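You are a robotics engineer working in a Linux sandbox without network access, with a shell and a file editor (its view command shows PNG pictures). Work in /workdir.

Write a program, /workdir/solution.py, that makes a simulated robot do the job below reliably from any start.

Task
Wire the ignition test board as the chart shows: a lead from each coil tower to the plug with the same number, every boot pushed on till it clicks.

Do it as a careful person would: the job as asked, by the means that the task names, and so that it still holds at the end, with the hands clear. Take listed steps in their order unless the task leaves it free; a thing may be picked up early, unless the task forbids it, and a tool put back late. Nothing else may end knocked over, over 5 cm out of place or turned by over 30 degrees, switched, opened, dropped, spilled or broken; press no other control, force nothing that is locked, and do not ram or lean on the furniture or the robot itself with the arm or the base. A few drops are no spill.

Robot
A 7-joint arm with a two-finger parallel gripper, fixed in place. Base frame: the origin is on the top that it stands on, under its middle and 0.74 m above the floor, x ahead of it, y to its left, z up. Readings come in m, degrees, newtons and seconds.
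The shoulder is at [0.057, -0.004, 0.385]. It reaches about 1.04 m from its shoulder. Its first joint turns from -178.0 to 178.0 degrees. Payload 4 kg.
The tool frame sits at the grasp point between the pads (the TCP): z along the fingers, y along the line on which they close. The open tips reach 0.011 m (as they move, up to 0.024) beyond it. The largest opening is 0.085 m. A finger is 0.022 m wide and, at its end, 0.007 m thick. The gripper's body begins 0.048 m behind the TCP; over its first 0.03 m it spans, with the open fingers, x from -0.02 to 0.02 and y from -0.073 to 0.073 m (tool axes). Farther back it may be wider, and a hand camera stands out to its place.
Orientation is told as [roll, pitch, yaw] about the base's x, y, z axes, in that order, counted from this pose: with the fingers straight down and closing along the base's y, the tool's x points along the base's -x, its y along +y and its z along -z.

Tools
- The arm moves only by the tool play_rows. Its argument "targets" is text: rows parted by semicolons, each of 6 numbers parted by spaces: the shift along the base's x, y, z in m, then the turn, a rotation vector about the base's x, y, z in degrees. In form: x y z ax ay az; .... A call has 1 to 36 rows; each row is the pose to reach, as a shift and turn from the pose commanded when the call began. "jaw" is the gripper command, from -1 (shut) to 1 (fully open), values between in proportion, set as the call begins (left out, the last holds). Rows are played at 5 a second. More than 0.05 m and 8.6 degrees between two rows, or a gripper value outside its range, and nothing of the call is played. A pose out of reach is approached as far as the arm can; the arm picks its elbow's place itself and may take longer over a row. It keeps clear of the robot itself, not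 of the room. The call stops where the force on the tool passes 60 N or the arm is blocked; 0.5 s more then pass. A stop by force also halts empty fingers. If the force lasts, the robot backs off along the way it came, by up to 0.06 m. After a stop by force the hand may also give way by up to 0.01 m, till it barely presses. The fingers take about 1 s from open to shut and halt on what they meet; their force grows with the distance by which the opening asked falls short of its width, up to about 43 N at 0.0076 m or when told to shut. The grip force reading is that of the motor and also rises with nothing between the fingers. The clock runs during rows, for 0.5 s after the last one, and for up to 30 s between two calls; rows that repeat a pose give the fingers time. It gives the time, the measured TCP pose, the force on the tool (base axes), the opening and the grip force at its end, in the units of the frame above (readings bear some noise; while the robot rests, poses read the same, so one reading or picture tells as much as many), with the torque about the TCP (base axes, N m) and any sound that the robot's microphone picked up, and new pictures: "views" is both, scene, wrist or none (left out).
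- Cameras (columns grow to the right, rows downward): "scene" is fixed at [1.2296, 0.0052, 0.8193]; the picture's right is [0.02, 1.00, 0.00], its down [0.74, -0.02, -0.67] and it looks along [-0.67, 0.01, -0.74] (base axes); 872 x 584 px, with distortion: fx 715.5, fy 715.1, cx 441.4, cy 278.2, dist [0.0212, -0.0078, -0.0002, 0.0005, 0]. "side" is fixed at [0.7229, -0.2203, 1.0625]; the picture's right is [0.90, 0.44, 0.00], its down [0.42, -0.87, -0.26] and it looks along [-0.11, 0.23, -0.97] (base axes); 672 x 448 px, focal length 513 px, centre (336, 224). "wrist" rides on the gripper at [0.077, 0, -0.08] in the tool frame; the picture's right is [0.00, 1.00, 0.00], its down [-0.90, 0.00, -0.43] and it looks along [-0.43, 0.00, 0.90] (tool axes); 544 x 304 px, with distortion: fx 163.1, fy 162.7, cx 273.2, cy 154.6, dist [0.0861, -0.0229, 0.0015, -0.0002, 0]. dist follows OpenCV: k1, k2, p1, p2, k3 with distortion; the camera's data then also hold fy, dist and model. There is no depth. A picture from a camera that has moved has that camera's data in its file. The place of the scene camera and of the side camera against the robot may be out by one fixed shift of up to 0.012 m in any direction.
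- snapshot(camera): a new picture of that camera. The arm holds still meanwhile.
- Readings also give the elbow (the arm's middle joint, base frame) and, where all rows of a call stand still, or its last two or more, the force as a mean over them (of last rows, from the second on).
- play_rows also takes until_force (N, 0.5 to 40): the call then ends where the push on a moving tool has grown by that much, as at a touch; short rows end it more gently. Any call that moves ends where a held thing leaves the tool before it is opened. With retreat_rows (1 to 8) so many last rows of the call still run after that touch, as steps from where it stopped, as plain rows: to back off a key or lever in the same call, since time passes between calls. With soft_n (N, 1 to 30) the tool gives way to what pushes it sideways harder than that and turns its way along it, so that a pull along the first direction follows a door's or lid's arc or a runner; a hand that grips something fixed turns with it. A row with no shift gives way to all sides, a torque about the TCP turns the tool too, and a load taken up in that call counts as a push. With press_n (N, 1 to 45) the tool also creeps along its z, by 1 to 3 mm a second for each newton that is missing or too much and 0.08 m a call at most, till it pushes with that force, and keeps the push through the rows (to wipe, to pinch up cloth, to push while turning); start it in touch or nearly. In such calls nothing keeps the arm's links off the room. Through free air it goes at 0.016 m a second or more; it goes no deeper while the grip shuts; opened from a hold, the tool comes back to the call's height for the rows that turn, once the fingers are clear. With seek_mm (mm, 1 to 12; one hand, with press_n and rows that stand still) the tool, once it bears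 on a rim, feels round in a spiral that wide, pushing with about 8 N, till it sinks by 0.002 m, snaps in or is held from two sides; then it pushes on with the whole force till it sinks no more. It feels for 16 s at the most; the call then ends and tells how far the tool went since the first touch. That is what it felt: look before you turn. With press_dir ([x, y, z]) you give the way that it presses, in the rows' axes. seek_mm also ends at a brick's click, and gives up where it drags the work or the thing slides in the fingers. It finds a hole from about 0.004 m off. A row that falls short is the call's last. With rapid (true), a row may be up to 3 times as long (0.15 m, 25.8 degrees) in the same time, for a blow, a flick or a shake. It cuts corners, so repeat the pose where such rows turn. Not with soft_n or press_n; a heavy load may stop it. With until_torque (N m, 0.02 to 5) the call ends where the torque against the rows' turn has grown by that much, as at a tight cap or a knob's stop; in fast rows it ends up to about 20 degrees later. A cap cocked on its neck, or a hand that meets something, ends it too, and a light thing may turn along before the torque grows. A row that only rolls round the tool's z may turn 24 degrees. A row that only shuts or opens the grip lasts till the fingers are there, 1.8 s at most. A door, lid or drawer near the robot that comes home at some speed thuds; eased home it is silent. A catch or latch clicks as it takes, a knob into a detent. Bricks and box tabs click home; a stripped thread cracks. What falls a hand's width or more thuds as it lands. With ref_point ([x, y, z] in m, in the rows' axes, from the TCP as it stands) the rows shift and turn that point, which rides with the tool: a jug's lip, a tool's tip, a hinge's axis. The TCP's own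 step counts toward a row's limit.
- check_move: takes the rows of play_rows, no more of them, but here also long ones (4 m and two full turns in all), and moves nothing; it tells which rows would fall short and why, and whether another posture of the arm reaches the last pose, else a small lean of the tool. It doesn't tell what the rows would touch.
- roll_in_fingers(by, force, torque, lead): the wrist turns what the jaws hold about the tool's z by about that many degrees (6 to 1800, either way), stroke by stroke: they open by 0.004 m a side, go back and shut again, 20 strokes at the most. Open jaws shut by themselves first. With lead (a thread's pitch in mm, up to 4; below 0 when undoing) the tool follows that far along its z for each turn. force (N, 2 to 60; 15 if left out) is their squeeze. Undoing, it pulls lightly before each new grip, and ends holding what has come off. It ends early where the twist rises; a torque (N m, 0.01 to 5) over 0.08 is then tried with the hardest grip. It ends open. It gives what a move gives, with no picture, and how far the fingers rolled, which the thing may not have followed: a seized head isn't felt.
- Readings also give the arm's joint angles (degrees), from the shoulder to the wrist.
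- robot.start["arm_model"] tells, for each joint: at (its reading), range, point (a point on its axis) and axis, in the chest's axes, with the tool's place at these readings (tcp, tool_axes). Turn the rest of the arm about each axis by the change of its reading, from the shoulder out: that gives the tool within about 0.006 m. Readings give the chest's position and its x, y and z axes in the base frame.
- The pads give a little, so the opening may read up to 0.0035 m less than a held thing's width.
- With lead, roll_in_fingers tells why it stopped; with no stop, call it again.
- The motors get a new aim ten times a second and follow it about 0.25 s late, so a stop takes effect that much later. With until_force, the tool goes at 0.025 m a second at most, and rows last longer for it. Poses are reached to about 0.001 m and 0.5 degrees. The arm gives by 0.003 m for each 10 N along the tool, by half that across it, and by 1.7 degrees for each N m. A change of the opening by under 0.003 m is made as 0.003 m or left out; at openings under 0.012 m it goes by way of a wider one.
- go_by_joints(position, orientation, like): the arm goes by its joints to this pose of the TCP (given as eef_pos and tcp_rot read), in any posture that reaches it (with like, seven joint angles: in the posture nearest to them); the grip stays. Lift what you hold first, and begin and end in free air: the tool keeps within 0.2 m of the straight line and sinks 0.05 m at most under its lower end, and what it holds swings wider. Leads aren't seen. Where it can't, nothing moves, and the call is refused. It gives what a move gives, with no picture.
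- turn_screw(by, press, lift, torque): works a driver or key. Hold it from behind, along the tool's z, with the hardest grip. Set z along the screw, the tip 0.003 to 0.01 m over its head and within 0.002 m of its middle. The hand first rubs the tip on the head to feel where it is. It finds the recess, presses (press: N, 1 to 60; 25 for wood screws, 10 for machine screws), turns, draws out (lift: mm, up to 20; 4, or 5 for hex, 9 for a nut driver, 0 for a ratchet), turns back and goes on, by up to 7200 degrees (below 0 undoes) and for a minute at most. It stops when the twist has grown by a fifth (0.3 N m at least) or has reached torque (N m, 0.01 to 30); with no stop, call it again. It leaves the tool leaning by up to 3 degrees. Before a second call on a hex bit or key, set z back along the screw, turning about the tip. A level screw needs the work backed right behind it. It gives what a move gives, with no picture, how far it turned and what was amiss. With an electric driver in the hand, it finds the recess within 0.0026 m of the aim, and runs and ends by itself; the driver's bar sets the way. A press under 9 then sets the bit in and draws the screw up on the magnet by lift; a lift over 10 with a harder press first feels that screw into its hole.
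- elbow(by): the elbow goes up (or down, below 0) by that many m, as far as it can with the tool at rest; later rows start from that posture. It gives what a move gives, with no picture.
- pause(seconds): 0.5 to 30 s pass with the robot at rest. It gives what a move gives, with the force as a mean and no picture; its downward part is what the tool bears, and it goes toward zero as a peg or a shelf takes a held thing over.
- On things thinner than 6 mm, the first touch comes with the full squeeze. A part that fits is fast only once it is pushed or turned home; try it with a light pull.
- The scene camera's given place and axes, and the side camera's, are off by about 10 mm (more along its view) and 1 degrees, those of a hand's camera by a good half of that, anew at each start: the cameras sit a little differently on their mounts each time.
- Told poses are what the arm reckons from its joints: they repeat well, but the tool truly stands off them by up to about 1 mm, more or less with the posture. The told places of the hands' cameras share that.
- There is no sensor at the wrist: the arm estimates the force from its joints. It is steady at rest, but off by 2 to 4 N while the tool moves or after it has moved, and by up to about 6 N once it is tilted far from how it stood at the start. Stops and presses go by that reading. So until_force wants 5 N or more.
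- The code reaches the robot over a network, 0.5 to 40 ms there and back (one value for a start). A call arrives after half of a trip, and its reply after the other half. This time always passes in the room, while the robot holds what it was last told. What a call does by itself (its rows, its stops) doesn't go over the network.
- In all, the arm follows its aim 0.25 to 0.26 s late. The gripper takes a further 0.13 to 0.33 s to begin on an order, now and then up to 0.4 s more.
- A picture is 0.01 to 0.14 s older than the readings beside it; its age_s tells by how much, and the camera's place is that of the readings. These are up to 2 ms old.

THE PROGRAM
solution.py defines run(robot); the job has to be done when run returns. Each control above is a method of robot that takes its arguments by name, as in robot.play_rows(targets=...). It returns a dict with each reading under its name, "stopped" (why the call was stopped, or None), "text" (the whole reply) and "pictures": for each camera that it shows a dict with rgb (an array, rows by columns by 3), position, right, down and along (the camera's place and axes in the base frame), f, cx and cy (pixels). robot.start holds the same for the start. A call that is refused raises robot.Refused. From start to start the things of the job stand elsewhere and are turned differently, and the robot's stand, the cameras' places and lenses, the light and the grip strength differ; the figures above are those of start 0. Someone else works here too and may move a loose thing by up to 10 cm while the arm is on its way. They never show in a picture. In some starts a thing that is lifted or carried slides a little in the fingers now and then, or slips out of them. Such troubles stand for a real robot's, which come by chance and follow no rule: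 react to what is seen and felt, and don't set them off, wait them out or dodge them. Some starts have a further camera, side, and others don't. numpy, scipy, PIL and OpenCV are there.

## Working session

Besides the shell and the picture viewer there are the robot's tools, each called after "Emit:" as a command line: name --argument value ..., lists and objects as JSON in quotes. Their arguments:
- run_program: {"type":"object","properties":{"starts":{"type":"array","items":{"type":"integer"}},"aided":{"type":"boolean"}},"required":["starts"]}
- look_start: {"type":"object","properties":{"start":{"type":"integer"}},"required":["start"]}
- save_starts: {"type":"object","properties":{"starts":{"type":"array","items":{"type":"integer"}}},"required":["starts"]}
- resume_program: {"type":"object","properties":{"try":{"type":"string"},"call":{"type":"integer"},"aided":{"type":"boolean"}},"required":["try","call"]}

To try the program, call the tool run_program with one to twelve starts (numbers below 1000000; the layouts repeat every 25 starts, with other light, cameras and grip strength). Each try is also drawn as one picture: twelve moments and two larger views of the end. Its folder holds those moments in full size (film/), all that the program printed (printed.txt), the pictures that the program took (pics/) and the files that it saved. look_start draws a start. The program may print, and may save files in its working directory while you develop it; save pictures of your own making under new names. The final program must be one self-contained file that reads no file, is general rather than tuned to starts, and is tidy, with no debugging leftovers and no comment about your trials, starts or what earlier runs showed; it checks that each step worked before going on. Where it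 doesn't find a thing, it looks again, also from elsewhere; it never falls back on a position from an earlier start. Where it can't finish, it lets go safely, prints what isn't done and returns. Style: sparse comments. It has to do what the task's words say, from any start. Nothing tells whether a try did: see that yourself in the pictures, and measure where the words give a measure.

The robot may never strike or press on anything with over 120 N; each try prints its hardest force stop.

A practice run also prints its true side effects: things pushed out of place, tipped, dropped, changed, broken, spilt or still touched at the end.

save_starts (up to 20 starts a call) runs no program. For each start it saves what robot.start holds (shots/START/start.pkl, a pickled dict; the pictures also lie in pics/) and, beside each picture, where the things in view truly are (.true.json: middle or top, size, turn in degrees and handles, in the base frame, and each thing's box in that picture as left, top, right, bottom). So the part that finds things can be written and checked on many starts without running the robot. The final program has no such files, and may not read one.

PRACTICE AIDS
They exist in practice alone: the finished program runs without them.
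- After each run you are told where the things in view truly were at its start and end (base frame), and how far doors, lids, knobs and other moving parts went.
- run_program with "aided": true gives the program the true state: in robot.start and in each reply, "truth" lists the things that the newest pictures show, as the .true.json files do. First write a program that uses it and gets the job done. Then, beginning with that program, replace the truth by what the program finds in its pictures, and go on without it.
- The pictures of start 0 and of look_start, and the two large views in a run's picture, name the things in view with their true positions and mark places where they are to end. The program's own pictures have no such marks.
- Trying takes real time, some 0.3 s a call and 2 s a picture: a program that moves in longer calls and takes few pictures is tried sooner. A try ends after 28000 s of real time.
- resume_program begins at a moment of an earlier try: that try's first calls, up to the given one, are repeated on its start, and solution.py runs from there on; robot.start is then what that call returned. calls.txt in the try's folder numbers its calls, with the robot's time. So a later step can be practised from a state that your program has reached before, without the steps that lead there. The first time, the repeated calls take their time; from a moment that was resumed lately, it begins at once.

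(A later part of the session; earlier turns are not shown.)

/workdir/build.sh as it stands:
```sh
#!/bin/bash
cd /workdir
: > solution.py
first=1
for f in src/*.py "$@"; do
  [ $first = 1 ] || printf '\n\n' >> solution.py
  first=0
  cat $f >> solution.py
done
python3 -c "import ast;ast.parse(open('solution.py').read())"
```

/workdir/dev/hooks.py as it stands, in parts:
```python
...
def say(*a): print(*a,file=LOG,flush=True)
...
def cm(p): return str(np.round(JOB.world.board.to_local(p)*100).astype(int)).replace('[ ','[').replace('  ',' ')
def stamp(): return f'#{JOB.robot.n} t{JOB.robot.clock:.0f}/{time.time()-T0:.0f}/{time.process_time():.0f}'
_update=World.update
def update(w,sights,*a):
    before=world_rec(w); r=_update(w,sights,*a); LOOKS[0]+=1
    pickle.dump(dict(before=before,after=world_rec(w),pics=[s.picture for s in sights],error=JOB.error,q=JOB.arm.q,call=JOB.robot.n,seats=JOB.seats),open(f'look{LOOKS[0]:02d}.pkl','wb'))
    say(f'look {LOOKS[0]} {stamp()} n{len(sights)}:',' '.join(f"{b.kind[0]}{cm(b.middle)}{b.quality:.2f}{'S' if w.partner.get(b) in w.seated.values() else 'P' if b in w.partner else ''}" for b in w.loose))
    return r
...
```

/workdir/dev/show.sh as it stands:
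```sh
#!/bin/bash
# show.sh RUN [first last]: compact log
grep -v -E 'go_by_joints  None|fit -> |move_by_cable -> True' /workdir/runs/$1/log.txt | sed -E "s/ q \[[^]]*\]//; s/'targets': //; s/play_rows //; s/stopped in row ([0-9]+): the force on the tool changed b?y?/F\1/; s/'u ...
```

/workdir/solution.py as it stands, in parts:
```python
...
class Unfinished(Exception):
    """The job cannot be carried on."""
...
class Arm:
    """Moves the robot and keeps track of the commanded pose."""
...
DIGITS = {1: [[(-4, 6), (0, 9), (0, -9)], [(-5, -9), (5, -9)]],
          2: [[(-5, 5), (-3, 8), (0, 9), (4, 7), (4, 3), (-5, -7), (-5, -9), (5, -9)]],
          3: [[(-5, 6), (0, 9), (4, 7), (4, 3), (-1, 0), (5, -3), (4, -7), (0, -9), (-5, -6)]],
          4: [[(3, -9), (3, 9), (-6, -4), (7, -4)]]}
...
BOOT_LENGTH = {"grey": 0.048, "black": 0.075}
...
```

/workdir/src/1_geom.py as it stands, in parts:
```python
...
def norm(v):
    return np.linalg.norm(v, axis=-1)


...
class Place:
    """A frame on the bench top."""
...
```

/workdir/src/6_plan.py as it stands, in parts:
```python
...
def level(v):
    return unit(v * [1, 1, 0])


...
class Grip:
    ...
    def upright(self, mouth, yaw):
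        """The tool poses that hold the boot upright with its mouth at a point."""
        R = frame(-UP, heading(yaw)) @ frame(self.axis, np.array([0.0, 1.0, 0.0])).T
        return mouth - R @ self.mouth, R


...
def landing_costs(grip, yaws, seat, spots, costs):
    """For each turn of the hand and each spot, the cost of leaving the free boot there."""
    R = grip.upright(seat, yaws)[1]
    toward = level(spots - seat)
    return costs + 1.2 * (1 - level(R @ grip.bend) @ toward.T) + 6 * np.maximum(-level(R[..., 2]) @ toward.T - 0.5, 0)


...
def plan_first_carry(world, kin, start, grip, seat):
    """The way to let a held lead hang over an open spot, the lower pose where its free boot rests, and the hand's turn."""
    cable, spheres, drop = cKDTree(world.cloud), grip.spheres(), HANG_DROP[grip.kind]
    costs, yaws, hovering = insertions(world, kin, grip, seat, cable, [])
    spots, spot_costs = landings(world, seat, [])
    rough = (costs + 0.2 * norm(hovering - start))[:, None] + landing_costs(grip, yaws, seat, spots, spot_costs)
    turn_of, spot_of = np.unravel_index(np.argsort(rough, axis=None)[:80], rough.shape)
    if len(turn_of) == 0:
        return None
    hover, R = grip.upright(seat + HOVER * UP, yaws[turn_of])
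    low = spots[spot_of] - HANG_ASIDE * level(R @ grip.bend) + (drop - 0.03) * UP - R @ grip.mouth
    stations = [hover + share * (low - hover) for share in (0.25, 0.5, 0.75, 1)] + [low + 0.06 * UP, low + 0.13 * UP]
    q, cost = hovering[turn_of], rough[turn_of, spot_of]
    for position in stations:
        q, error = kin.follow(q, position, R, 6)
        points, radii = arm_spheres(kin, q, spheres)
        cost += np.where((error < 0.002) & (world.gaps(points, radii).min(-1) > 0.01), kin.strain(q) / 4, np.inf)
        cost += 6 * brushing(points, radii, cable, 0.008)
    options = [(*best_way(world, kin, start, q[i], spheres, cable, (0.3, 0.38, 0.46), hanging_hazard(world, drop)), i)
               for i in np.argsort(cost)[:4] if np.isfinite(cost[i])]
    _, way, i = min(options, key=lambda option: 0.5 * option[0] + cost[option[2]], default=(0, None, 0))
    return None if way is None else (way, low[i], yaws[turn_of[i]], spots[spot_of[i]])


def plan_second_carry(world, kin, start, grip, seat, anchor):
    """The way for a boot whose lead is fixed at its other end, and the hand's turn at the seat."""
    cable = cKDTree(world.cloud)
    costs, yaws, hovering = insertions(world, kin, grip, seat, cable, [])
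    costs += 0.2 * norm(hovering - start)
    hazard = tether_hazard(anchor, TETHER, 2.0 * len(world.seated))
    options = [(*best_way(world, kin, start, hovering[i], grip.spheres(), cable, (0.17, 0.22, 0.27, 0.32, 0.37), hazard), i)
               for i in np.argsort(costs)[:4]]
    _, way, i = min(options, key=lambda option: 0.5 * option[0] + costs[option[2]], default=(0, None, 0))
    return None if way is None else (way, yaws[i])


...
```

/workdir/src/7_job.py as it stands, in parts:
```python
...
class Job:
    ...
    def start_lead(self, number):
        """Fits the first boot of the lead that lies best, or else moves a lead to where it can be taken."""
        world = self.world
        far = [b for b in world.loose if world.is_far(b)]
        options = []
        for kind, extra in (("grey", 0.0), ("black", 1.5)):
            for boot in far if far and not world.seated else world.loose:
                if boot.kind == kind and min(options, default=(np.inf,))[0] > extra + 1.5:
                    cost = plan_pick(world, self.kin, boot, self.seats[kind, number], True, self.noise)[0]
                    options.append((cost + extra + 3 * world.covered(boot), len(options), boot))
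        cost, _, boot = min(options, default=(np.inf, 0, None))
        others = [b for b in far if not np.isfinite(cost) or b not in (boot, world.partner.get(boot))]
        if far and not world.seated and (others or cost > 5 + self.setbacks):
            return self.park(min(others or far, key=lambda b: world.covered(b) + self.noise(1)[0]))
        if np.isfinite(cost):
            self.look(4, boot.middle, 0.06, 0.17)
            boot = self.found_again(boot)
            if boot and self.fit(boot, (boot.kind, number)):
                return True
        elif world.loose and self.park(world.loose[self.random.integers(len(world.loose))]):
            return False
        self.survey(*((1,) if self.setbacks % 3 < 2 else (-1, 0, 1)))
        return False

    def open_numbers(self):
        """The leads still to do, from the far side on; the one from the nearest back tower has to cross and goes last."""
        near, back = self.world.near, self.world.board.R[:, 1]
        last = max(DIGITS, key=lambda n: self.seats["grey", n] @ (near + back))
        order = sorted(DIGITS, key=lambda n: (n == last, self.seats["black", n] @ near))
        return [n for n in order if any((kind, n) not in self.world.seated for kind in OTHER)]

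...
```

```bash
cd /workdir; W=150 dev/show.sh 009_start4 | grep -v -E '^look|plan_pick' | head -130
```

```text
start_lead 4 #44 t68 sb0
park b[23 -1 1] #44 t68 sb0
 plan_cable_pick -> (G 47 0.22)
 take cost 0.44 at [32 -22 3] z[.71 .07 -.69] y[.10 -.99 -0. ] place 8 shape 4
 take -> True #62 t108 w 0.0061
 plan_laying -> (<49> 2)
 way carry -> True [32 -22 10] [23 -17 35] [15 -12 42] [7 -7 42] [-1 -2 42] [-10 3 39] [-18 8 34] w 0.0061 #65 t119
start_lead 4 #84 t148 sb0
fit g[37 12 1] (grey 4) #93 t166 sb0
 take cost 0.66 at [36 12 3] z[.41 .49 -.76] y[.88 -.42 .20] place 1 shape 2
 take -> True #101 t184 w 0.0151
 plan_first_carry -> (<49> [-14 -4 25] 0.00 [-21 3 0])
 way carry -> True [36 12 10] [35 12 31] [22 13 38] [9 10 38] [-3 4 38] [-13 -3 38] [-14 -4 38] w 0.0151 #104 t194
 push_on hand z[-.57 -.57 -.57] bend[-.54 .83 0. ]
 ! 109 {14, uf20} F14 [snap'] [0.5315, 0.1675, 0.0956] [2.9, 1.6, 1.4] 0.0212
 push_on -> True #109 t204 w 0.0212
finish_lead g[3 -3 8] (black 4) #125 t229 sb0
fit b[-24 -17 3] (black 4) g[3 -3 8] #137 t246 sb0
 take cost 0.03 at [-22 -17 4] z[-0.63 -.40 -.66] y[.32 .64 -.69] place 2 shape 4
 take -> True #145 t265 w 0.0133
 plan_second_carry -> (<49> 0.42)
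 way carry -> True [-22 -17 11] [-13 -14 19] [-6 -12 22] [-1 -11 22] [4 -10 22] [8 -9 20] [11 -11 15] w 0.0168 #147 t270
 push_on hand z[-.22 -.57 -.78] bend[.89 .45 -0. ]
 ! 150 {19, uf20} F19 [snap'] [0.6452, 0.1436, .10] [2.6, -1.1, 1.8] 0.0188
 push_on -> True #150 t275 w 0.0188
 ! 154 {6} stopped in row 6: the arm was blocked; the command [] [0.5828, 0.1772, 0.2445] [-1.5, -4.4, -7.7] 0.0293
 way free -> False [12 -8 15] [12 -7 18] [12 -7 22] [12 -6 25] [11 -6 29] [11 -5 32] [11 -5 36] w 0.0293 #154 t281
 ! 155 {7} stopped in row 5: the arm was blocked; the command [] [0.5742, 0.1913, 0.2401] [-0.4, -1.8, -7.8] 0.0293
 way free -> False [9 -4 24] [10 -4 31] [11 -3 33] [12 -2 33] [13 -1 33] [14 0 34] [14 1 36] w 0.0293 #155 t283
 ! 156 {4} stopped in row 4: the arm was blocked; the command [] [0.6039, 0.1674, 0.2387] [-1.2, -2.9, -7.5] 0.0293
 way free -> False [9 -3 24] [9 -3 24] [10 -4 27] [10 -5 30] [11 -7 32] [12 -8 35] [12 -8 35] w 0.0293 #156 t284
 ! 157 {13} stopped in row 6: the arm was blocked; the command [] [0.5463, 0.1146, 0.2817] [0.0, -1.0, -7.9] 0.0293
 way free -> False [10 -7 24] [-1 -7 43] [-6 -7 48] [-8 -7 48] [-10 -7 48] [-9 -8 45] [-1 -8 40] w 0.0293 #157 t286
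 ! 158 {10} stopped in row 5: the arm was blocked; the command [] [0.4723, 0.0592, .29] [-0.2, -1.4, 1.6] 0.0296
 way free -> False [2 -6 28] [-7 -5 38] [-10 -5 40] [-10 -4 40] [-9 -3 40] [-6 -2 39] [3 -2 39] w 0.0296 #158 t288
start_lead 2 #171 t306 sb0
fit g[-33 2 1] (grey 2) #180 t327 sb0
 take cost 0.94 at [-32 1 3] z[-.59 .42 -.68] y[.71 .66 -.20] place 0 shape 3
 take -> True #190 t354 w 0.0157
 plan_first_carry -> (<49> [-10 8 25] 0.63 [-21 5 0])
 way carry -> True [-32 1 10] [-31 1 31] [-26 3 38] [-21 4 38] [-16 6 38] [-11 7 38] [-10 8 38] w 0.0151 #192 t361
 push_on hand z[-.11 -.69 -.70] bend[-.99 -.05 0. ]
 ! 197 {14, uf20} F14 [snap'] [0.4783, 0.1193, 0.0951] [2.0, -0.1, 3.2] 0.0215
 push_on -> True #197 t370 w 0.0215
finish_lead g[-3 -3 8] (black 2) #213 t392 sb0
fit b[-14 -6 4] (black 2) g[-3 -3 8] #221 t407 sb0
 take cost 0.04 at [-14 -7 6] z[.06 .31 -.94] y[.54 .78 .30] place 2 shape 4
 take -> True #229 t428 w 0.0128
 plan_second_carry -> (<49> 3.14)
 way carry -> True [-14 -7 13] [-12 -8 31] [-11 -9 37] [-9 -10 37] [-7 -11 37] [-6 -12 32] [-4 -12 15] w 0.0157 #231 t435
 push_on hand z[.43 .43 -.78] bend[-.35 .93 0. ]
 ! 234 {20, uf20} F20 [snap'] [0.5491, 0.0285, .10] [-0.6, 1.8, 1.4] 0.018
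 push_on -> True #234 t440 w 0.018
start_lead 1 #253 t473 sb0
fit g[-24 -10 1] (grey 1) #262 t489 sb0
 take cost 1.02 at [-24 -11 2] z[.14 .80 -.57] y[.98 -.17 -.00] place 1 shape 4
 take -> True #269 t503 w 0.0157
 plan_first_carry -> (<49> [-10 0 26] 0.21 [-19 5 0])
 way carry -> True [-24 -11 9] [-22 -9 26] [-20 -7 30] [-17 -5 30] [-15 -3 30] [-12 -1 34] [-10 0 39] w 0.0157 #271 t510
 push_on hand z[-.33 -.51 -.78] bend[-.83 .54 -0. ]
 ! 276 {14, uf20} F14 [snap'] [0.4879, 0.202, 0.0984] [3.2, 0.5, 0.8] 0.0223
 push_on -> True #276 t519 w 0.0223
finish_lead g[3 3 8] (black 1) #293 t542 sb0
fit b[-18 -3 3] (black 1) g[3 3 8] #301 t557 sb0
 take cost 0.06 at [-18 -4 4] z[0.05 .60 -.79] y[-.54 .68 .48] place 1 shape 2
 take -> True #310 t578 w 0.0128
 plan_second_carry -> (<49> 3.14)
 way carry -> True [-18 -4 11] [-17 -5 31] [-16 -6 37] [-14 -7 37] [-13 -9 37] [-12 -11 31] [-11 -13 14] w 0.0151 #312 t584
 push_on hand z[.57 .57 -.57] bend[.05 .99 -0. ]
 ! 315 {20, uf20} F17 [] [0.4994, -0.0214, 0.0958] [-0.1, 5.0, 0.6] 0.018
 ! 316 {10, uf30} F10 [snap'] [0.4995, -0.0228, .08] [-1.2, 2.9, 0.3] 0.018
 push_on -> True #316 t591 w 0.018
start_lead 3 #332 t617 sb0
fit b[-45 -6 1] (black 3) #340 t630 sb0
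 take cost 0.70 at [-45 -8 2] z[0.09 .77 -.62] y[.99 -.11 -.00] place 2 shape 4
 take -> True #348 t650 w 0.0133
 plan_first_carry -> (<49> [-15 -15 23] 3.56 [-23 -10 0])
 way carry -> True [-45 -8 10] [-49 -9 26] [-47 -10 30] [-42 -11 30] [-37 -12 30] [-29 -14 32] [-15 -15 36] w 0.0133 #350 t659
 push_on hand z[.22 .57 -.78] bend[-.93 .35 0. ]
 ! 355 {20, uf20} F20 [snap'] [0.6053, 0.0728, 0.1103] [-1.0, 1.0, 1.1] 0.018
 push_on -> True #355 t670 w 0.018
finish_lead b[3 -12 8] (grey 3) #371 t691 sb0
finish_lead b[3 -12 8] (grey 3) #408 t756 sb1
shift_free_end b[3 -12 8] #421 t775 sb1
 plan_cable_pick -> (G 283 0.28)
 take cost 0.00 at [5 5 21] z[-.14 -.05 -.98] y[-.34 0.94 0. ] place 3 shape 5
 take -> True #427 t794 w 0.0064
 plan_laying -> (<49> 155)
 ! 429 {11} None [] [0.3999, -0.0314, 0.2746] [29.6, 13.5, -18.1] 0.0075
 way carry -> False [5 5 28] [1 -6 34] [-3 -12 36] [-7 -14 36] [-12 -15 36] [-16 -13 34] [-20 -6 28] w 0.0064 #430 t805
 move_by_cable -> False #434 t810 w 0.0252
finish_lead b[3 -12 8] (grey 3) #464 t867 sb2
finish_lead b[3 -12 8] (grey 3) #503 t939 sb3
shift_free_end b[3 -12 8] #516 t957 sb3
 plan_cable_pick -> (G 180 0.26)
 take cost 0.61 at [7 4 29] z[-.32 .02 -.94] y[-.08 -.99 0. ] place 2 shape 6
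 ! 522 {5} None [] [0.5097, 0.2156, 0.3464] [7.5, -12.8, -18.9] 0.0064
 take -> True #522 t976 w 0.0064
 plan_laying -> (<49> 60)
 ! 523 {20} None [] [0.4365, -0.0909, 0.2813] [27.7, 33.6, -28.4] 0.0067
 way carry -> False [6 4 35] [3 -9 34] [-1 -16 33] [-6 -19 32] [-12 -22 31] [-18 -21 30] [-23 -14 29] w 0.0064 #524 t985
 move_by_cable -> False #528 t990 w 0.0252
finish_lead b[3 -12 8] (grey 3) #553 t1026 sb4
finish_lead b[3 -12 8] (grey 3) #589 t1078 sb5
shift_free_end b[3 -12 8] #601 t1096 sb5
 plan_cable_pick -> (G 720 0.38)
 take cost 1.45 at [6 0 20] z[-.61 -.29 -.72] y[.36 -.92 .06] place 9 shape 4
 take -> True #608 t1120 w 0.0064
 plan_laying -> (<49> 82)
 ! 610 {14} None [] [0.4274, -0.1136, 0.1793] [9.7, 14.8, -3.4] 0.0072
 way carry -> False [6 0 27] [2 -11 26] [-3 -15 26] [-7 -18 26] [-11 -20 26] [-17 -20 24] [-23 -14 18] w 0.0064 #611 t1134
 ! 615 {4} None [] SHORT [0.54, 0.2202, .30] [1.1, 0.2, 0.4] 0.0252
 move_by_cable -> False #615 t1140 w 0.0252
finish_lead b[3 -12 8] (grey 3) #615 t1140 sb6
finish_lead b[3 -12 8] (grey 3) #615 t1140 sb7
shift_free_end b[3 -12 8] #615 t1140 sb7
 plan_cable_pick -> None
 move_by_cable -> False #615 t1140 w 0.0252
finish_lead b[3 -12 8] (grey 3) #615 t1140 sb8
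finish_lead b[3 -12 8] (grey 3) #615 t1140 sb9
shift_free_end b[3 -12 8] #615 t1140 sb9
 plan_cable_pick -> None
 move_by_cable -> False #615 t1140 w 0.0252
END #615 t1140 [('black', 1), ('black', 2), ('black', 3), ('black', 4), ('grey', 1), ('grey', 2), ('grey', 4)]
```

```bash
cd /workdir; grep -n -A14 '^#107 ' runs/009_start0/replies.txt | cut -c1-260 | head -40; ls runs/009_start0/pics | sed -n 60,75p; python3 - <<'E'
import pickle
L=pickle.load(open('runs/009_start0/look10.pkl','rb'))
for t in L['pics'][0]['truth'][:6]: print(t)
E
```

```text
962:#107 snapshot {'camera': 'scene'}
963-taken
964-#108 play_rows {'targets': 9}
965-clock: 199.7
966-eef_pos: [0.2547, -0.0501, 0.2494]
967-tcp_rot: [0.2, -55.0, 113.9]
968-contact_force: [0.4, -1.2, 2.5]
969-ft_torque: [-0.34, -0.09, 0.17]
970-grip_width: 0.0144
971-grasp_force: 42.9
972-joint angles: [-18.6, 44.2, 36.5, 114.6, -29.0, 89.5, 11.1]
973-elbow: [0.339, -0.101, 0.6839]
974-joints allow a turn about the tool's z of: [220.0, -300.0]
975-chest position: [-0.0001, 0.0001, 0.385]
976-chest axes: [[1.0, 0.0, 0.0], [0.0, 1.0, 0.0], [0.0, 0.0, 1.0]]
089_scene.png
098_wrist.json
098_wrist.png
100_wrist.json
100_wrist.png
102_wrist.json
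102_wrist.png
104_wrist.json
104_wrist.png
107_wrist.json
107_wrist.png
109_wrist.json
109_wrist.png
112_wrist.json
112_wrist.png
114_wrist.json
{'name': 'ignition lead', 'centre': [0.303, -0.158, 0.005], 'corners': [[0.39, -0.155, 0.004], [0.205, -0.095, 0.011], [0.188, -0.149, 0.009], [0.369, -0.219, 0.004]], 'top_z': 0.011}
{'name': 'long plug boot', 'centre': [0.154, -0.14, 0.009], 'size': [0.019, 0.018, 0.075], 'yaw': 75.0, 'tilt': 90, 'foot_top_z': [0.0, 0.018]}
{'name': 'short coil boot', 'centre': [0.184, -0.089, 0.011], 'size': [0.022, 0.021, 0.048], 'yaw': 76.0, 'tilt': 90, 'foot_top_z': [0.0, 0.021]}
{'name': 'ignition lead', 'centre': [0.5, -0.133, 0.005], 'corners': [[0.587, -0.125, 0.004], [0.4, -0.068, 0.011], [0.386, -0.126, 0.009], [0.569, -0.19, 0.003]], 'top_z': 0.011}
{'name': 'long plug boot', 'centre': [0.352, -0.119, 0.009], 'size': [0.019, 0.018, 0.075], 'yaw': 77.0, 'tilt': 90, 'foot_top_z': [0.0, 0.018]}
{'name': 'short coil boot', 'centre': [0.379, -0.064, 0.011], 'size': [0.022, 0.021, 0.048], 'yaw': 77.0, 'tilt': 90, 'foot_top_z': [0.0, 0.021]}
```

```bash
cd /workdir; W=140 dev/show.sh 009_start12 | grep -v -E '^look|plan_pick|take -> True|plan_second|push_on -> True' | head -150 | cut -c1-135
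```

```text
start_lead 2 #49 t97 sb0
park b[-43 2 1] #49 t97 sb0
 plan_cable_pick -> (G 32 0.22)
 take cost 0.98 at [-26 -13 3] z[-.44 -.57 -.68] y[-.79 0.61 .00] place 8 shape 3
 plan_laying -> (<49> 4)
 way carry -> True [-26 -13 10] [-24 -13 28] [-14 -12 34] [-5 -11 34] [5 -10 34] [15 -10 34] [16 -9 34] w .00 #69 t142
start_lead 2 #87 t168 sb0
fit g[-20 2 1] (grey 2) #96 t187 sb0
 take cost 0.22 at [-19 1 3] z[-.25 0.67 -.69] y[.96 .14 -.20] place 1 shape 3
 plan_first_carry -> (<49> [13 -10 26] 2.30 [23 -10 0])
 way carry -> True [-19 1 10] [-18 1 31] [-9 2 38] [-1 -2 38] [6 -6 38] [12 -9 38] [13 -10 39] w .01 #106 t213
 push_on hand z[-.03 -.70 -.70] bend[.98 .15 -0. ]
 ! 111 {14, uf20} F9 [] [0.5212, -0.2283, 0.1125] [0.9, 0.5, -3.7] 0.0212
 ! 114 {14, uf20} F9 [] [0.5242, -0.2265, 0.1133] [-1.2, 0.0, -2.0] 0.0212
 ! 117 {14, uf20} F8 [] [0.5166, -0.2341, 0.1183] [-0.4, -0.6, 0.3] 0.0212
 ! 120 {14, uf20} F9 [] [0.5269, -0.2236, 0.1138] [0.0, 0.5, -1.5] 0.0212
 ! 123 {14, uf20} F7 [] [0.513, -0.2372, 0.1184] [-3.3, -1.4, -0.9] 0.0212
 push_on -> False #124 t240 w 0.0212
put_aside [-3 -3 6] None #124 t240 sb0
 plan_laying -> (<49> 6)
 way carry -> True [-3 0 12] [1 -2 14] [5 -3 15] [9 -4 16] [14 -6 17] [18 -7 18] [22 -9 19] w 0.0212 #125 t243
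start_lead 2 #168 t310 sb1
park b[-23 3 1] #168 t310 sb1
start_lead 2 #181 t341 sb2
fit b[18 -19 1] (black 2) #189 t352 sb2
 take cost 0.56 at [19 -19 3] z[-.38 .13 -.91] y[-.33 -.94 0. ] place 2 shape 7
 plan_first_carry -> (<49> [13 -11 22] 5.86 [23 -10 0])
 way carry -> True [19 -19 10] [18 -18 26] [17 -17 30] [16 -15 30] [15 -14 30] [14 -13 31] [13 -11 35] w 0.0124 #199 t377
 push_on hand z[.32 -.84 -.42] bend[.93 .35 -0. ]
 ! 204 {20, uf20} F20 [snap'] [0.5912, -0.1756, 0.0981] [-1.5, -0.1, 0.4] 0.0184
finish_lead b[-3 -12 8] (grey 2) #220 t412 sb0
fit g[17 -11 3] (grey 2) b[-3 -12 8] #228 t426 sb0
 take cost 0.22 at [17 -12 4] z[.11 .40 -.90] y[-.78 -.52 -.33] place 0 shape 3
 way carry -> True [17 -12 11] [14 -10 19] [10 -8 22] [7 -7 22] [3 -5 22] [0 -3 20] [-4 -1 14] w 0.0148 #238 t452
 push_on hand z[.25 -0.66 -.70] bend[-.54 -.83 0. ]
 ! 241 {14, uf20} F9 [] [0.5254, -0.233, .10] [0.5, 0.8, 0.2] 0.022
 ! 244 {14, uf20} F8 [] [0.5276, -0.2287, 0.1103] [-0.5, -0.2, -1.2] 0.022
 ! 247 {14, uf20} F9 [] [0.5242, -0.2372, 0.1077] [-0.2, 0.2, -1.2] 0.022
 ! 250 {14, uf20} F8 [] [0.5304, -0.2244, 0.1108] [-0.8, -0.1, -1.0] 0.022
 ! 253 {14, uf20} F9 [] [0.5216, -0.2431, .10] [-1.1, 1.5, -0.5] 0.022
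 push_on -> False #254 t472 w 0.022
put_aside [-3 -3 6] #254 t472 sb0
 plan_laying -> (<49> 20)
 ! 255 {17} None [] [0.445, 0.0383, 0.1814] [4.5, -19.4, -11.6] 0.022
 way carry -> False [-4 0 12] [0 -3 13] [5 -6 14] [9 -8 15] [14 -11 16] [18 -13 18] [22 -16 19] w .02 #256 t481
 ! 273 {9} None [thud'] [0.507, -0.3802, 0.2649] [0.4, -0.8, -1.5] 0.0852
finish_lead b[-3 -12 8] (grey 2) #289 t532 sb1
shift_free_end b[-3 -12 8] #301 t550 sb1
 plan_cable_pick -> (G 164 0.28)
 take cost 0.00 at [-19 0 8] z[-.08 .33 -.93] y[.96 .25 -.00] place 3 shape 5
 plan_laying -> (<49> 82)
 ! 310 {20} None [] [0.4366, -0.0663, 0.2704] [16.5, -11.7, -17.7] 0.006
 way carry -> False [-19 0 15] [-13 -9 25] [-8 -12 28] [-2 -13 28] [4 -14 28] [10 -13 27] [15 -7 28] w .00 #311 t580
 move_by_cable -> False #315 t585 w 0.0252
 ! 319 {7} None [pop'] [0.525, -0.1532, 0.4129] [-3.6, 0.3, -0.5] 0.0852
finish_lead b[-3 -12 8] (grey 2) #344 t638 sb2
fit g[4 5 12] (grey 2) b[-3 -12 8] #367 t675 sb2
 take cost 4.42 at [3 4 13] z[.41 .66 -.61] y[.89 -.18 .40] place 1 shape 3
 take -> False #376 t695 w 0.0368
start_lead 2 #376 t695 sb3
fit b[-7 -11 4] (black 2) #385 t707 sb3
 take cost 0.37 at [-7 -10 6] z[0.21 -.40 -.88] y[.78 -.46 0.4 ] place 2 shape 7
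 plan_first_carry -> (<49> [31 -9 22] 2.72 [23 -14 0])
 way carry -> True [-7 -10 13] [-4 -11 32] [12 -16 38] [23 -14 38] [29 -10 38] [31 -9 37] [31 -9 35] w .01 #394 t732
 push_on hand z[-.32 .84 -.42] bend[-.70 -.70 -0. ]
 ! 399 {20, uf20} F20 [snap'] [0.6061, -0.1423, 0.0983] [-1.9, 1.3, 0.1] 0.018
finish_lead b[-3 -12 8] (grey 2) #415 t766 sb0
fit g[13 -6 4] (grey 2) b[-3 -12 8] #424 t783 sb0
 take cost 0.28 at [14 -6 4] z[-.44 .43 -.78] y[-.00 -.87 -.48] place 1 shape 3
 way carry -> True [14 -6 11] [20 -6 31] [21 -5 37] [18 -5 37] [15 -5 37] [9 -4 31] [-3 -4 14] w .01 #435 t813
 push_on hand z[-.25 0.66 -.70] bend[-.15 -.98 -0. ]
 ! 438 {14, uf20} F9 [] [0.5364, -0.2082, 0.1065] [-3.3, 2.5, 0.4] 0.0212
 ! 441 {14, uf20} F8 [] [0.5338, -0.2137, 0.1097] [-3.6, 2.3, 1.2] 0.0212
 ! 444 {14, uf20} F9 [] [0.5388, -0.2041, 0.1095] [-5.1, 3.1, 3.0] 0.0212
 ! 447 {14, uf20} F8 [] [0.5331, -0.2188, 0.1098] [-2.9, 2.2, 2.3] 0.0212
 ! 450 {15, uf20} F8 [] [0.5405, -0.1996, 0.1095] [-4.7, 1.3, 1.2] 0.0212
 push_on -> False #451 t832 w 0.0212
put_aside [-3 -3 6] #451 t832 sb0
 plan_laying -> (<49> 35)
 way carry -> True [-2 -5 12] [-2 -4 23] [3 -1 27] [8 3 27] [12 6 27] [17 10 25] [17 10 19] w 0.0212 #452 t837
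finish_lead b[-3 -12 8] (grey 2) #483 t888 sb1
fit g[8 -17 2] (grey 2) b[-3 -12 8] #491 t904 sb1
 take cost 0.99 at [8 -18 3] z[-.20 -.05 -.97] y[-.93 0.29 .18] place 0 shape 2
 way carry -> True [8 -18 10] [7 -23 30] [5 -15 37] [6 -10 37] [4 -11 37] [-2 -10 31] [-4 -2 13] w .01 #502 t934
 push_on hand z[.44 -.68 -.57] bend[-.93 -.35 -0. ]
 ! 505 {15, uf20} F10 [] [0.53, -0.2296, 0.1004] [-0.9, 3.9, 1.6] 0.0212
 ! 508 {15, uf20} F8 [] [0.5315, -0.2247, 0.1025] [-0.1, 3.2, 0.6] 0.0212
 ! 511 {14, uf20} F8 [] [0.53, -0.2347, 0.1026] [-0.1, 3.7, 1.0] 0.0212
 ! 514 {14, uf20} F8 [] [0.5328, -0.2194, 0.1026] [0.5, 2.6, -0.3] 0.0212
 ! 517 {14, uf20} F8 [] [0.5278, -0.2392, 0.1023] [-0.1, 3.2, 1.5] 0.0212
 push_on -> False #518 t954 w 0.0212
put_aside [-3 -3 6] #518 t954 sb1
 plan_laying -> (<49> 25)
 way carry -> True [-4 -1 11] [8 -7 21] [18 -6 26] [22 -5 26] [23 -4 26] [24 -7 23] [27 -11 18] w 0.0212 #522 t968
shift_free_end b[-3 -12 8] #552 t1012 sb1
 plan_cable_pick -> (G 17 0.23)
 take cost 1.13 at [4 4 12] z[-.14 .36 -.91] y[.93 .35 -.00] place 0 shape 3
 plan_laying -> (<49> 8)
 ! 560 {15} stopped in row 13: the force on the tool passed it [] [0.4892, -0.0327, 0.2756] [6.3, -10.9, -11.0] 0.0056
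 way carry -> False [4 4 19] [7 -6 25] [10 -11 26] [13 -13 26] [16 -15 28] [20 -15 30] [23 -10 32] w 0.0056 #560 t1038
 ! 562 {1} None [] [0.4906, -0.0331, 0.2746] [5.5, -8.0, -10.4] 0.0056
 ! 564 {4} stopped in row 4: the force on the tool passed its [] [0.4957, -0.0439, .30] [5.2, -8.8, -12.5] 0.0256
 move_by_cable -> False #564 t1045 w 0.0256
 ! 565 {2} stopped in row 2: the force on the tool passed its [] [0.484, -0.0645, 0.3162] [5.6, -7.6, -14.9] 0.0324
 way free -> False [12 -13 30] [12 -12 31] [12 -12 32] [13 -11 33] [13 -11 33] [13 -11 34] [13 -10 35] w 0.0324 #565 t1047
 ! 566 {2} None [] [0.4852, -0.0797, 0.3381] [18.1, -16.0, -44.5] 0.034
 ! 567 {2} None [] [0.4833, -0.0646, .31] [4.2, -6.1, -12.0] 0.0324
 way free -> False [11 -10 32] [11 -10 32] [11 -10 33] [11 -10 34] [11 -10 34] [11 -10 35] [11 -10 36] w 0.0324 #567 t1049
 ! 568 {3} stopped in row 3: the force on the tool passed its [] [0.4726, -0.0924, 0.3583] [-2.2, 1.4, 1.1] 0.0316
 way free -> False [11 -10 32] [11 -10 33] [11 -9 34] [11 -9 35] [11 -8 36] [11 -8 37] [11 -7 39] w 0.0316 #568 t1050
finish_lead b[-3 -12 8] (grey 2) #593 t1092 sb2
fit g[2 -5 7] (grey 2) b[-3 -12 8] #601 t1104 sb2
finish_lead b[-3 -12 8] (grey 2) #601 t1104 sb3
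fit g[2 -5 7] (grey 2) b[-3 -12 8] #609 t1116 sb3
shift_free_end b[-3 -12 8] #609 t1116 sb3
 plan_cable_pick -> (G 262 0.28)
 take cost 0.52 at [-6 4 18] z[-.43 .29 -.85] y[.55 .82 -.00] place 3 shape 11
 plan_laying -> (<49> 81)
 way carry -> True [-6 4 25] [-2 2 27] [1 0 28] [5 -2 28] [8 -3 28] [12 -5 28] [15 -7 28] w .00 #616 t1136
finish_lead b[-3 -12 8] (grey 2) #647 t1185 sb4
fit g[11 -2 6] (grey 2) b[-3 -12 8] #655 t1199 sb4
 take cost 0.49 at [10 -1 7] z[.31 -.70 -.63] y[-.39 -.70 .58] place 1 shape 2
 way carry -> True [10 -1 14] [19 -1 24] [19 -2 27] [16 -2 27] [13 -3 27] [8 -3 24] [-2 -3 14] w 0.0148 #668 t1239
 push_on hand z[-.80 .12 -.57] bend[-.70 -.70 0. ]
 ! 671 {14, uf20} F9 [] [0.525, -0.2091, 0.1034] [-3.1, -0.2, -3.2] 0.022
 ! 674 {14, uf20} F8 [] [0.5289, -0.2133, 0.1073] [-3.7, 0.0, -0.1] 0.022
 ! 677 {15, uf20} F14 [] [0.5241, -0.2082, 0.0935] [-2.0, -3.1, -0.3] 0.022
 ! 678 {9, uf30} F9 [snap'] [0.524, -0.2078, 0.0899] [-3.0, -1.0, -2.0] 0.022
 ! 682 {18} stopped in row 6: the force on the tool passed its [] [0.5174, -0.1464, 0.1822] [3.6, -7.3, -11.9] 0.0328
 way free -> False [3 -4 12] [1 -8 41] [0 -8 48] [1 -6 48] [3 -6 48] [5 -5 45] [7 -1 37] w 0.0328 #682 t1261
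 ! 683 {7} stopped in row 3: the force on the tool passed its [] [0.5099, -0.1416, 0.1973] [-0.1, -3.2, -3.5] 0.0328
 way free -> False [3 -7 18] [4 -7 21] [6 -7 24] [7 -8 27] [8 -8 30] [10 -8 33] [11 -9 36] w 0.0328 #683 t1262
 ! 684 {6} stopped in row 6: the arm was blocked; the command [] [0.5618, -0.0914, 0.2078] [1.1, -11.7, -13.3] 0.0324
 way free -> False [4 -7 20] [4 -9 22] [4 -12 25] [4 -14 28] [3 -17 31] [3 -19 33] [3 -22 36] w 0.0324 #684 t1264
 ! 685 {13} stopped in row 5: the force on the tool passed its [pop'] [0.4973, -0.0551, 0.2471] [-1.7, -0.2, -0.8] 0.0296
 way free -> False [4 -14 21] [12 -13 25] [13 -11 26] [12 -10 28] [10 -9 30] [6 -8 33] [-4 -7 35] w 0.0296 #685 t1265
 ! 686 {6} None [thud'] [0.4779, -0.1665, 0.3796] [-3.0, 0.2, -0.2] 0.03
finish_lead b[-3 -12 8] (grey 2) #709 t1307 sb0
fit g[15 -6 3] (grey 2) b[-3 -12 8] #721 t1327 sb0
 take cost 1.35 at [15 -6 4] z[.18 -.51 -.83] y[-.97 -.01 -.20] place 1 shape 3
 way carry -> True [15 -6 11] [16 -14 27] [17 -16 32] [15 -14 32] [11 -12 32] [5 -9 27] [-3 -4 14] w 0.0144 #730 t1352
 push_on hand z[-.25 0.66 -.70] bend[-.83 -.54 0. ]
 ! 733 {14, uf20} F8 [] [0.5368, -0.2109, 0.1118] [-1.6, 0.5, 3.9] 0.0212
 ! 736 {14, uf20} F7 [] [0.5355, -0.2144, 0.1111] [-2.0, 0.0, 2.7] 0.0212
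 ! 739 {14, uf20} F9 [] [0.539, -0.2065, 0.1099] [-0.8, -1.0, 3.5] 0.0212
 ! 742 {14, uf20} F7 [] [0.5328, -0.2183, 0.1107] [-1.3, 1.0, 2.5] 0.0212
 ! 745 {14, uf20} F8 [] [0.5418, -0.2036, .11] [-1.5, -3.2, 1.2] 0.0212
 push_on -> False #746 t1371 w 0.0212
put_aside [-3 -3 6] #746 t1371 sb0
 plan_laying -> (<49> 11)
```

```bash
cd /workdir; cat > /tmp/a.py <<'E'
exec(open('/workdir/dev/data6.py').read())
for run in sorted(glob.glob('runs/009_*')):
    fs=sorted(glob.glob(run+'/look*.pkl')); T={}
    for f in fs:
        L=pickle.load(open(f,'rb'))
        for p in L['pics']:
            for x in p.get('truth') or []:
                if 'boot' in x['name'] and abs(x['centre'][2]-.084)<.0015 and x['tilt']<4:
                    for k,s in L['seats'].items():
                        if norm(np.array(x['centre'])[:2]-s[:2])<.02: T[k]=np.array(x['centre'])[:2]-s[:2]
    b=Place(*L['after']['board'])
    print(run,'err',np.round(L['error']*1e3,1),' '.join(f"{k[0][0]}{k[1]}{np.round(v*1e3,1)}" for k,v in sorted(T.items())))
E
python3 /tmp/a.py; cat dev/load.py
```

```text
runs/009_start0 err [-3.  -7.9 -3.4  7.7  1.7  8.5] b1[-0.4  1.8] b2[-0.7  0.1] b4[-0.2  0.6] g1[0.1 0.3] g2[0.8 1.1] g4[0.6 0.5]
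runs/009_start12 err [ 3.7 -4.9 -3.5  2.8 -7.8  2.8] b1[-2.1  1. ] b2[-1.6  1.5] b3[-0.1  0. ] b4[-0.6 -0.5] g1[-0.6  0.6] g2[-0.4  0.7] g3[-0.1  1. ] g4[-0.9  1.3]
runs/009_start17 err [  3.1  -3.1   2.   -9.2  -5.3 -10.9] b1[ 0.1 -0.1] b2[-0.1 -0.9] b3[ 0.7 -1.7] b4[ 1.4 -1.4] g1[ 0.8 -1.6] g2[ 0.4 -1.8] g3[ 1.  -0.9] g4[ 1.2 -1.5]
runs/009_start4 err [ 1.3 -8.2 -5.3 -8.5  3.9  7.4] b1[1.  1.1] b2[ 0.5 -0.4] b3[1.  1.1] g1[ 0.5 -0.3] g2[ 1.7 -0.6] g4[ 1.2 -0. ]
runs/009_start7 err [ 4.4 -0.1  4.6  7.8 14.   0.1] b2[ 0.5 -2.4] b3[ 0.4 -1.6] b4[ 1.2 -0.7] g2[ 0.4 -0.8] g3[-0.6 -0.2] g4[0.1 0.1]
runs/009_start8 err [-1.4  0.8 21.   9.6  9.2  0.5] b2[ 0.5 -0.3] b3[0.1 0.3] g2[0.6 0. ]
import glob, pickle, json, time, sys, os
for f in sorted(glob.glob('/workdir/src/*.py')): exec(compile(open(f).read(), f, 'exec'))
sys.path.insert(0,'/workdir/dev'); from mont import mont
np.set_printoptions(precision=3,suppress=True,linewidth=170)
```

```bash
cd /workdir; grep -h -o -E "stopped in row [0-9]+: [^;.]*" runs/009_start{12,4,7}/replies.txt | sed -E 's/row [0-9]+//; s/[0-9.]+ N/X N/' | sort | uniq -c; grep -A3 '^#560 ' runs/009_start12/replies.txt | cut -c1-400;  grep -A2 '^#154 ' runs/009_start4/replies.txt | cut -c1-400; grep -h '^heard' runs/009_*/replies.txt | sort | uniq -c
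cat >> dev/hooks.py <<'E'
SPY=False; CAP=700
HELD=[None]; REC=[]
def spy(tag,grip=None,**extra):
    arm=JOB.arm; r=JOB.robot.play_rows(targets='0 0 0 0 0 0',views='both'); T=[x for x in r.get('truth') or [] if 'boot' in x['name']]
    rec=dict(tag=tag,p=arm.position,R=arm.R,w=arm.opening,pics=r['pictures'],truth=r.get('truth'),error=JOB.error,board=JOB.world.board.pose,call=JOB.robot.n,**extra)
    grip=grip or HELD[0]; line=f'      spy {tag} #{JOB.robot.n} w{arm.opening}'
    if grip and T:
        rec['grip']=(grip.kind,grip.mouth,grip.axis,grip.bend)
        mid=arm.position+arm.R@(grip.mouth-BOOT_LENGTH[grip.kind]/2*grip.axis); t=min(T,key=lambda x:norm(x['centre']-mid))
        a=arm.R@grip.axis; y=arm.R[:,1]; n=np.cross(y,a); n*=np.sign(n@arm.R[:,2]); d=(t['centre']-mid)*1e3
        line+=f" along {d@a:.0f} side {d@y:.0f} out {d@n:.0f} tilt {t['tilt']}/{np.degrees(np.arccos(abs(a[2]))):.0f} yaw {t['yaw']}"
        line+=' others '+' '.join(cm(np.array(x['centre']))+f"t{x['tilt']}" for x in T if x is not t and x['name']!=t['name'] and norm(x['centre']-mid)<.42 and not (abs(x['centre'][2]-.084)<.003) and (x['tilt']<86 or x['centre'][2]>.02))
    say(line); pickle.dump(rec,open(f'spy{JOB.robot.n:04d}.pkl','wb'))
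_take=Job.take
def take(s,G,i,boot=None):
    HELD[0]=G.grip(i,boot,s.world.lines[boot]) if boot else None
    r=_take(s,G,i,boot)
    if r and boot: spy('lifted')
    return r
Job.take=take
_so=Arm.set_opening
def so(s,o):
    if o==0 and HELD[0]: spy('open')
    _so(s,o)
    if o==0 and HELD[0]: spy('shut')
Arm.set_opening=so
_run2=Arm.run
def run2(s,way,*a):
    r=_run2(s,way,*a)
    if a and HELD[0]: spy('carried')
    return r
Arm.run=run2
_push=Job.push_on
def push(s,grip,seat,yaw):
    spy('hover',seat=seat); r=_push(s,grip,seat,yaw); spy('pushed',seat=seat,ok=r); HELD[0]=None
    return r
Job.push_on=push
_on=Job.open_numbers
def on(s):
    if s.robot.clock>CAP: raise Unfinished('time cap')
    return _on(s)
Job.open_numbers=on
E
python3 - <<'E'
import re
p='/workdir/src/7_job.py'; s=open(p).read()
s=s.replace('(("grey", 0.0), ("black", 1.5))','(("grey", 0.0), ("black", 4.0))')
s=s.replace('''        last = max(DIGITS, key=lambda n: self.seats["grey", n] @ (near + back))
        order = sorted(DIGITS, key=lambda n: (n == last, self.seats["black", n] @ near))
''','''        order = sorted(DIGITS, key=lambda n: self.seats["grey", n] @ (back + (0.5 if n in (2, 4) else -0.5) * near))
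''')
open(p,'w').write(s)
p='/workdir/src/6_plan.py'; s=open(p).read()
s=s.replace('''    costs += 0.2 * norm(hovering - start)
    hazard''','''    costs += 0.2 * norm(hovering - start)
    costs += 8 * np.maximum(0.1 - level(grip.upright(seat, yaws)[1][..., 2]) @ level(anchor - seat), 0)
    hazard''')
s=s.replace("1.2 * (1 - level(R @ grip.bend) @ toward.T)","2.5 * (1 - level(level(R @ grip.bend) + 0.6 * level(R[..., 2])) @ toward.T)")
s=s.replace("HANG_ASIDE * level(R @ grip.bend)","HANG_ASIDE * level(level(R @ grip.bend) + 0.6 * level(R[..., 2]))")
open(p,'w').write(s)
E
./build.sh dev/hooks.py; python3 -c "import ast;ast.parse(open('/workdir/solution.py').read())"
```

```text
      6 stopped in : the arm was blocked
      1 stopped in : the arm was blocked (upper arm on something outside)
     82 stopped in : the force on the tool changed by as much as was asked
      7 stopped in : the force on the tool passed its limit at X N (the readings are from after the stop)
#560 play_rows {'targets': 15}
clock: 1038.3
eef_pos: [0.4892, -0.0327, 0.2756]
tcp_rot: [-4.9, 12.1, 59.7]
#154 play_rows {'targets': 6}
clock: 281.4
eef_pos: [0.5828, 0.1772, 0.2445]
      2 heard: pop
     40 heard: snap
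      6 heard: thud
      1 heard: thud, thud
```

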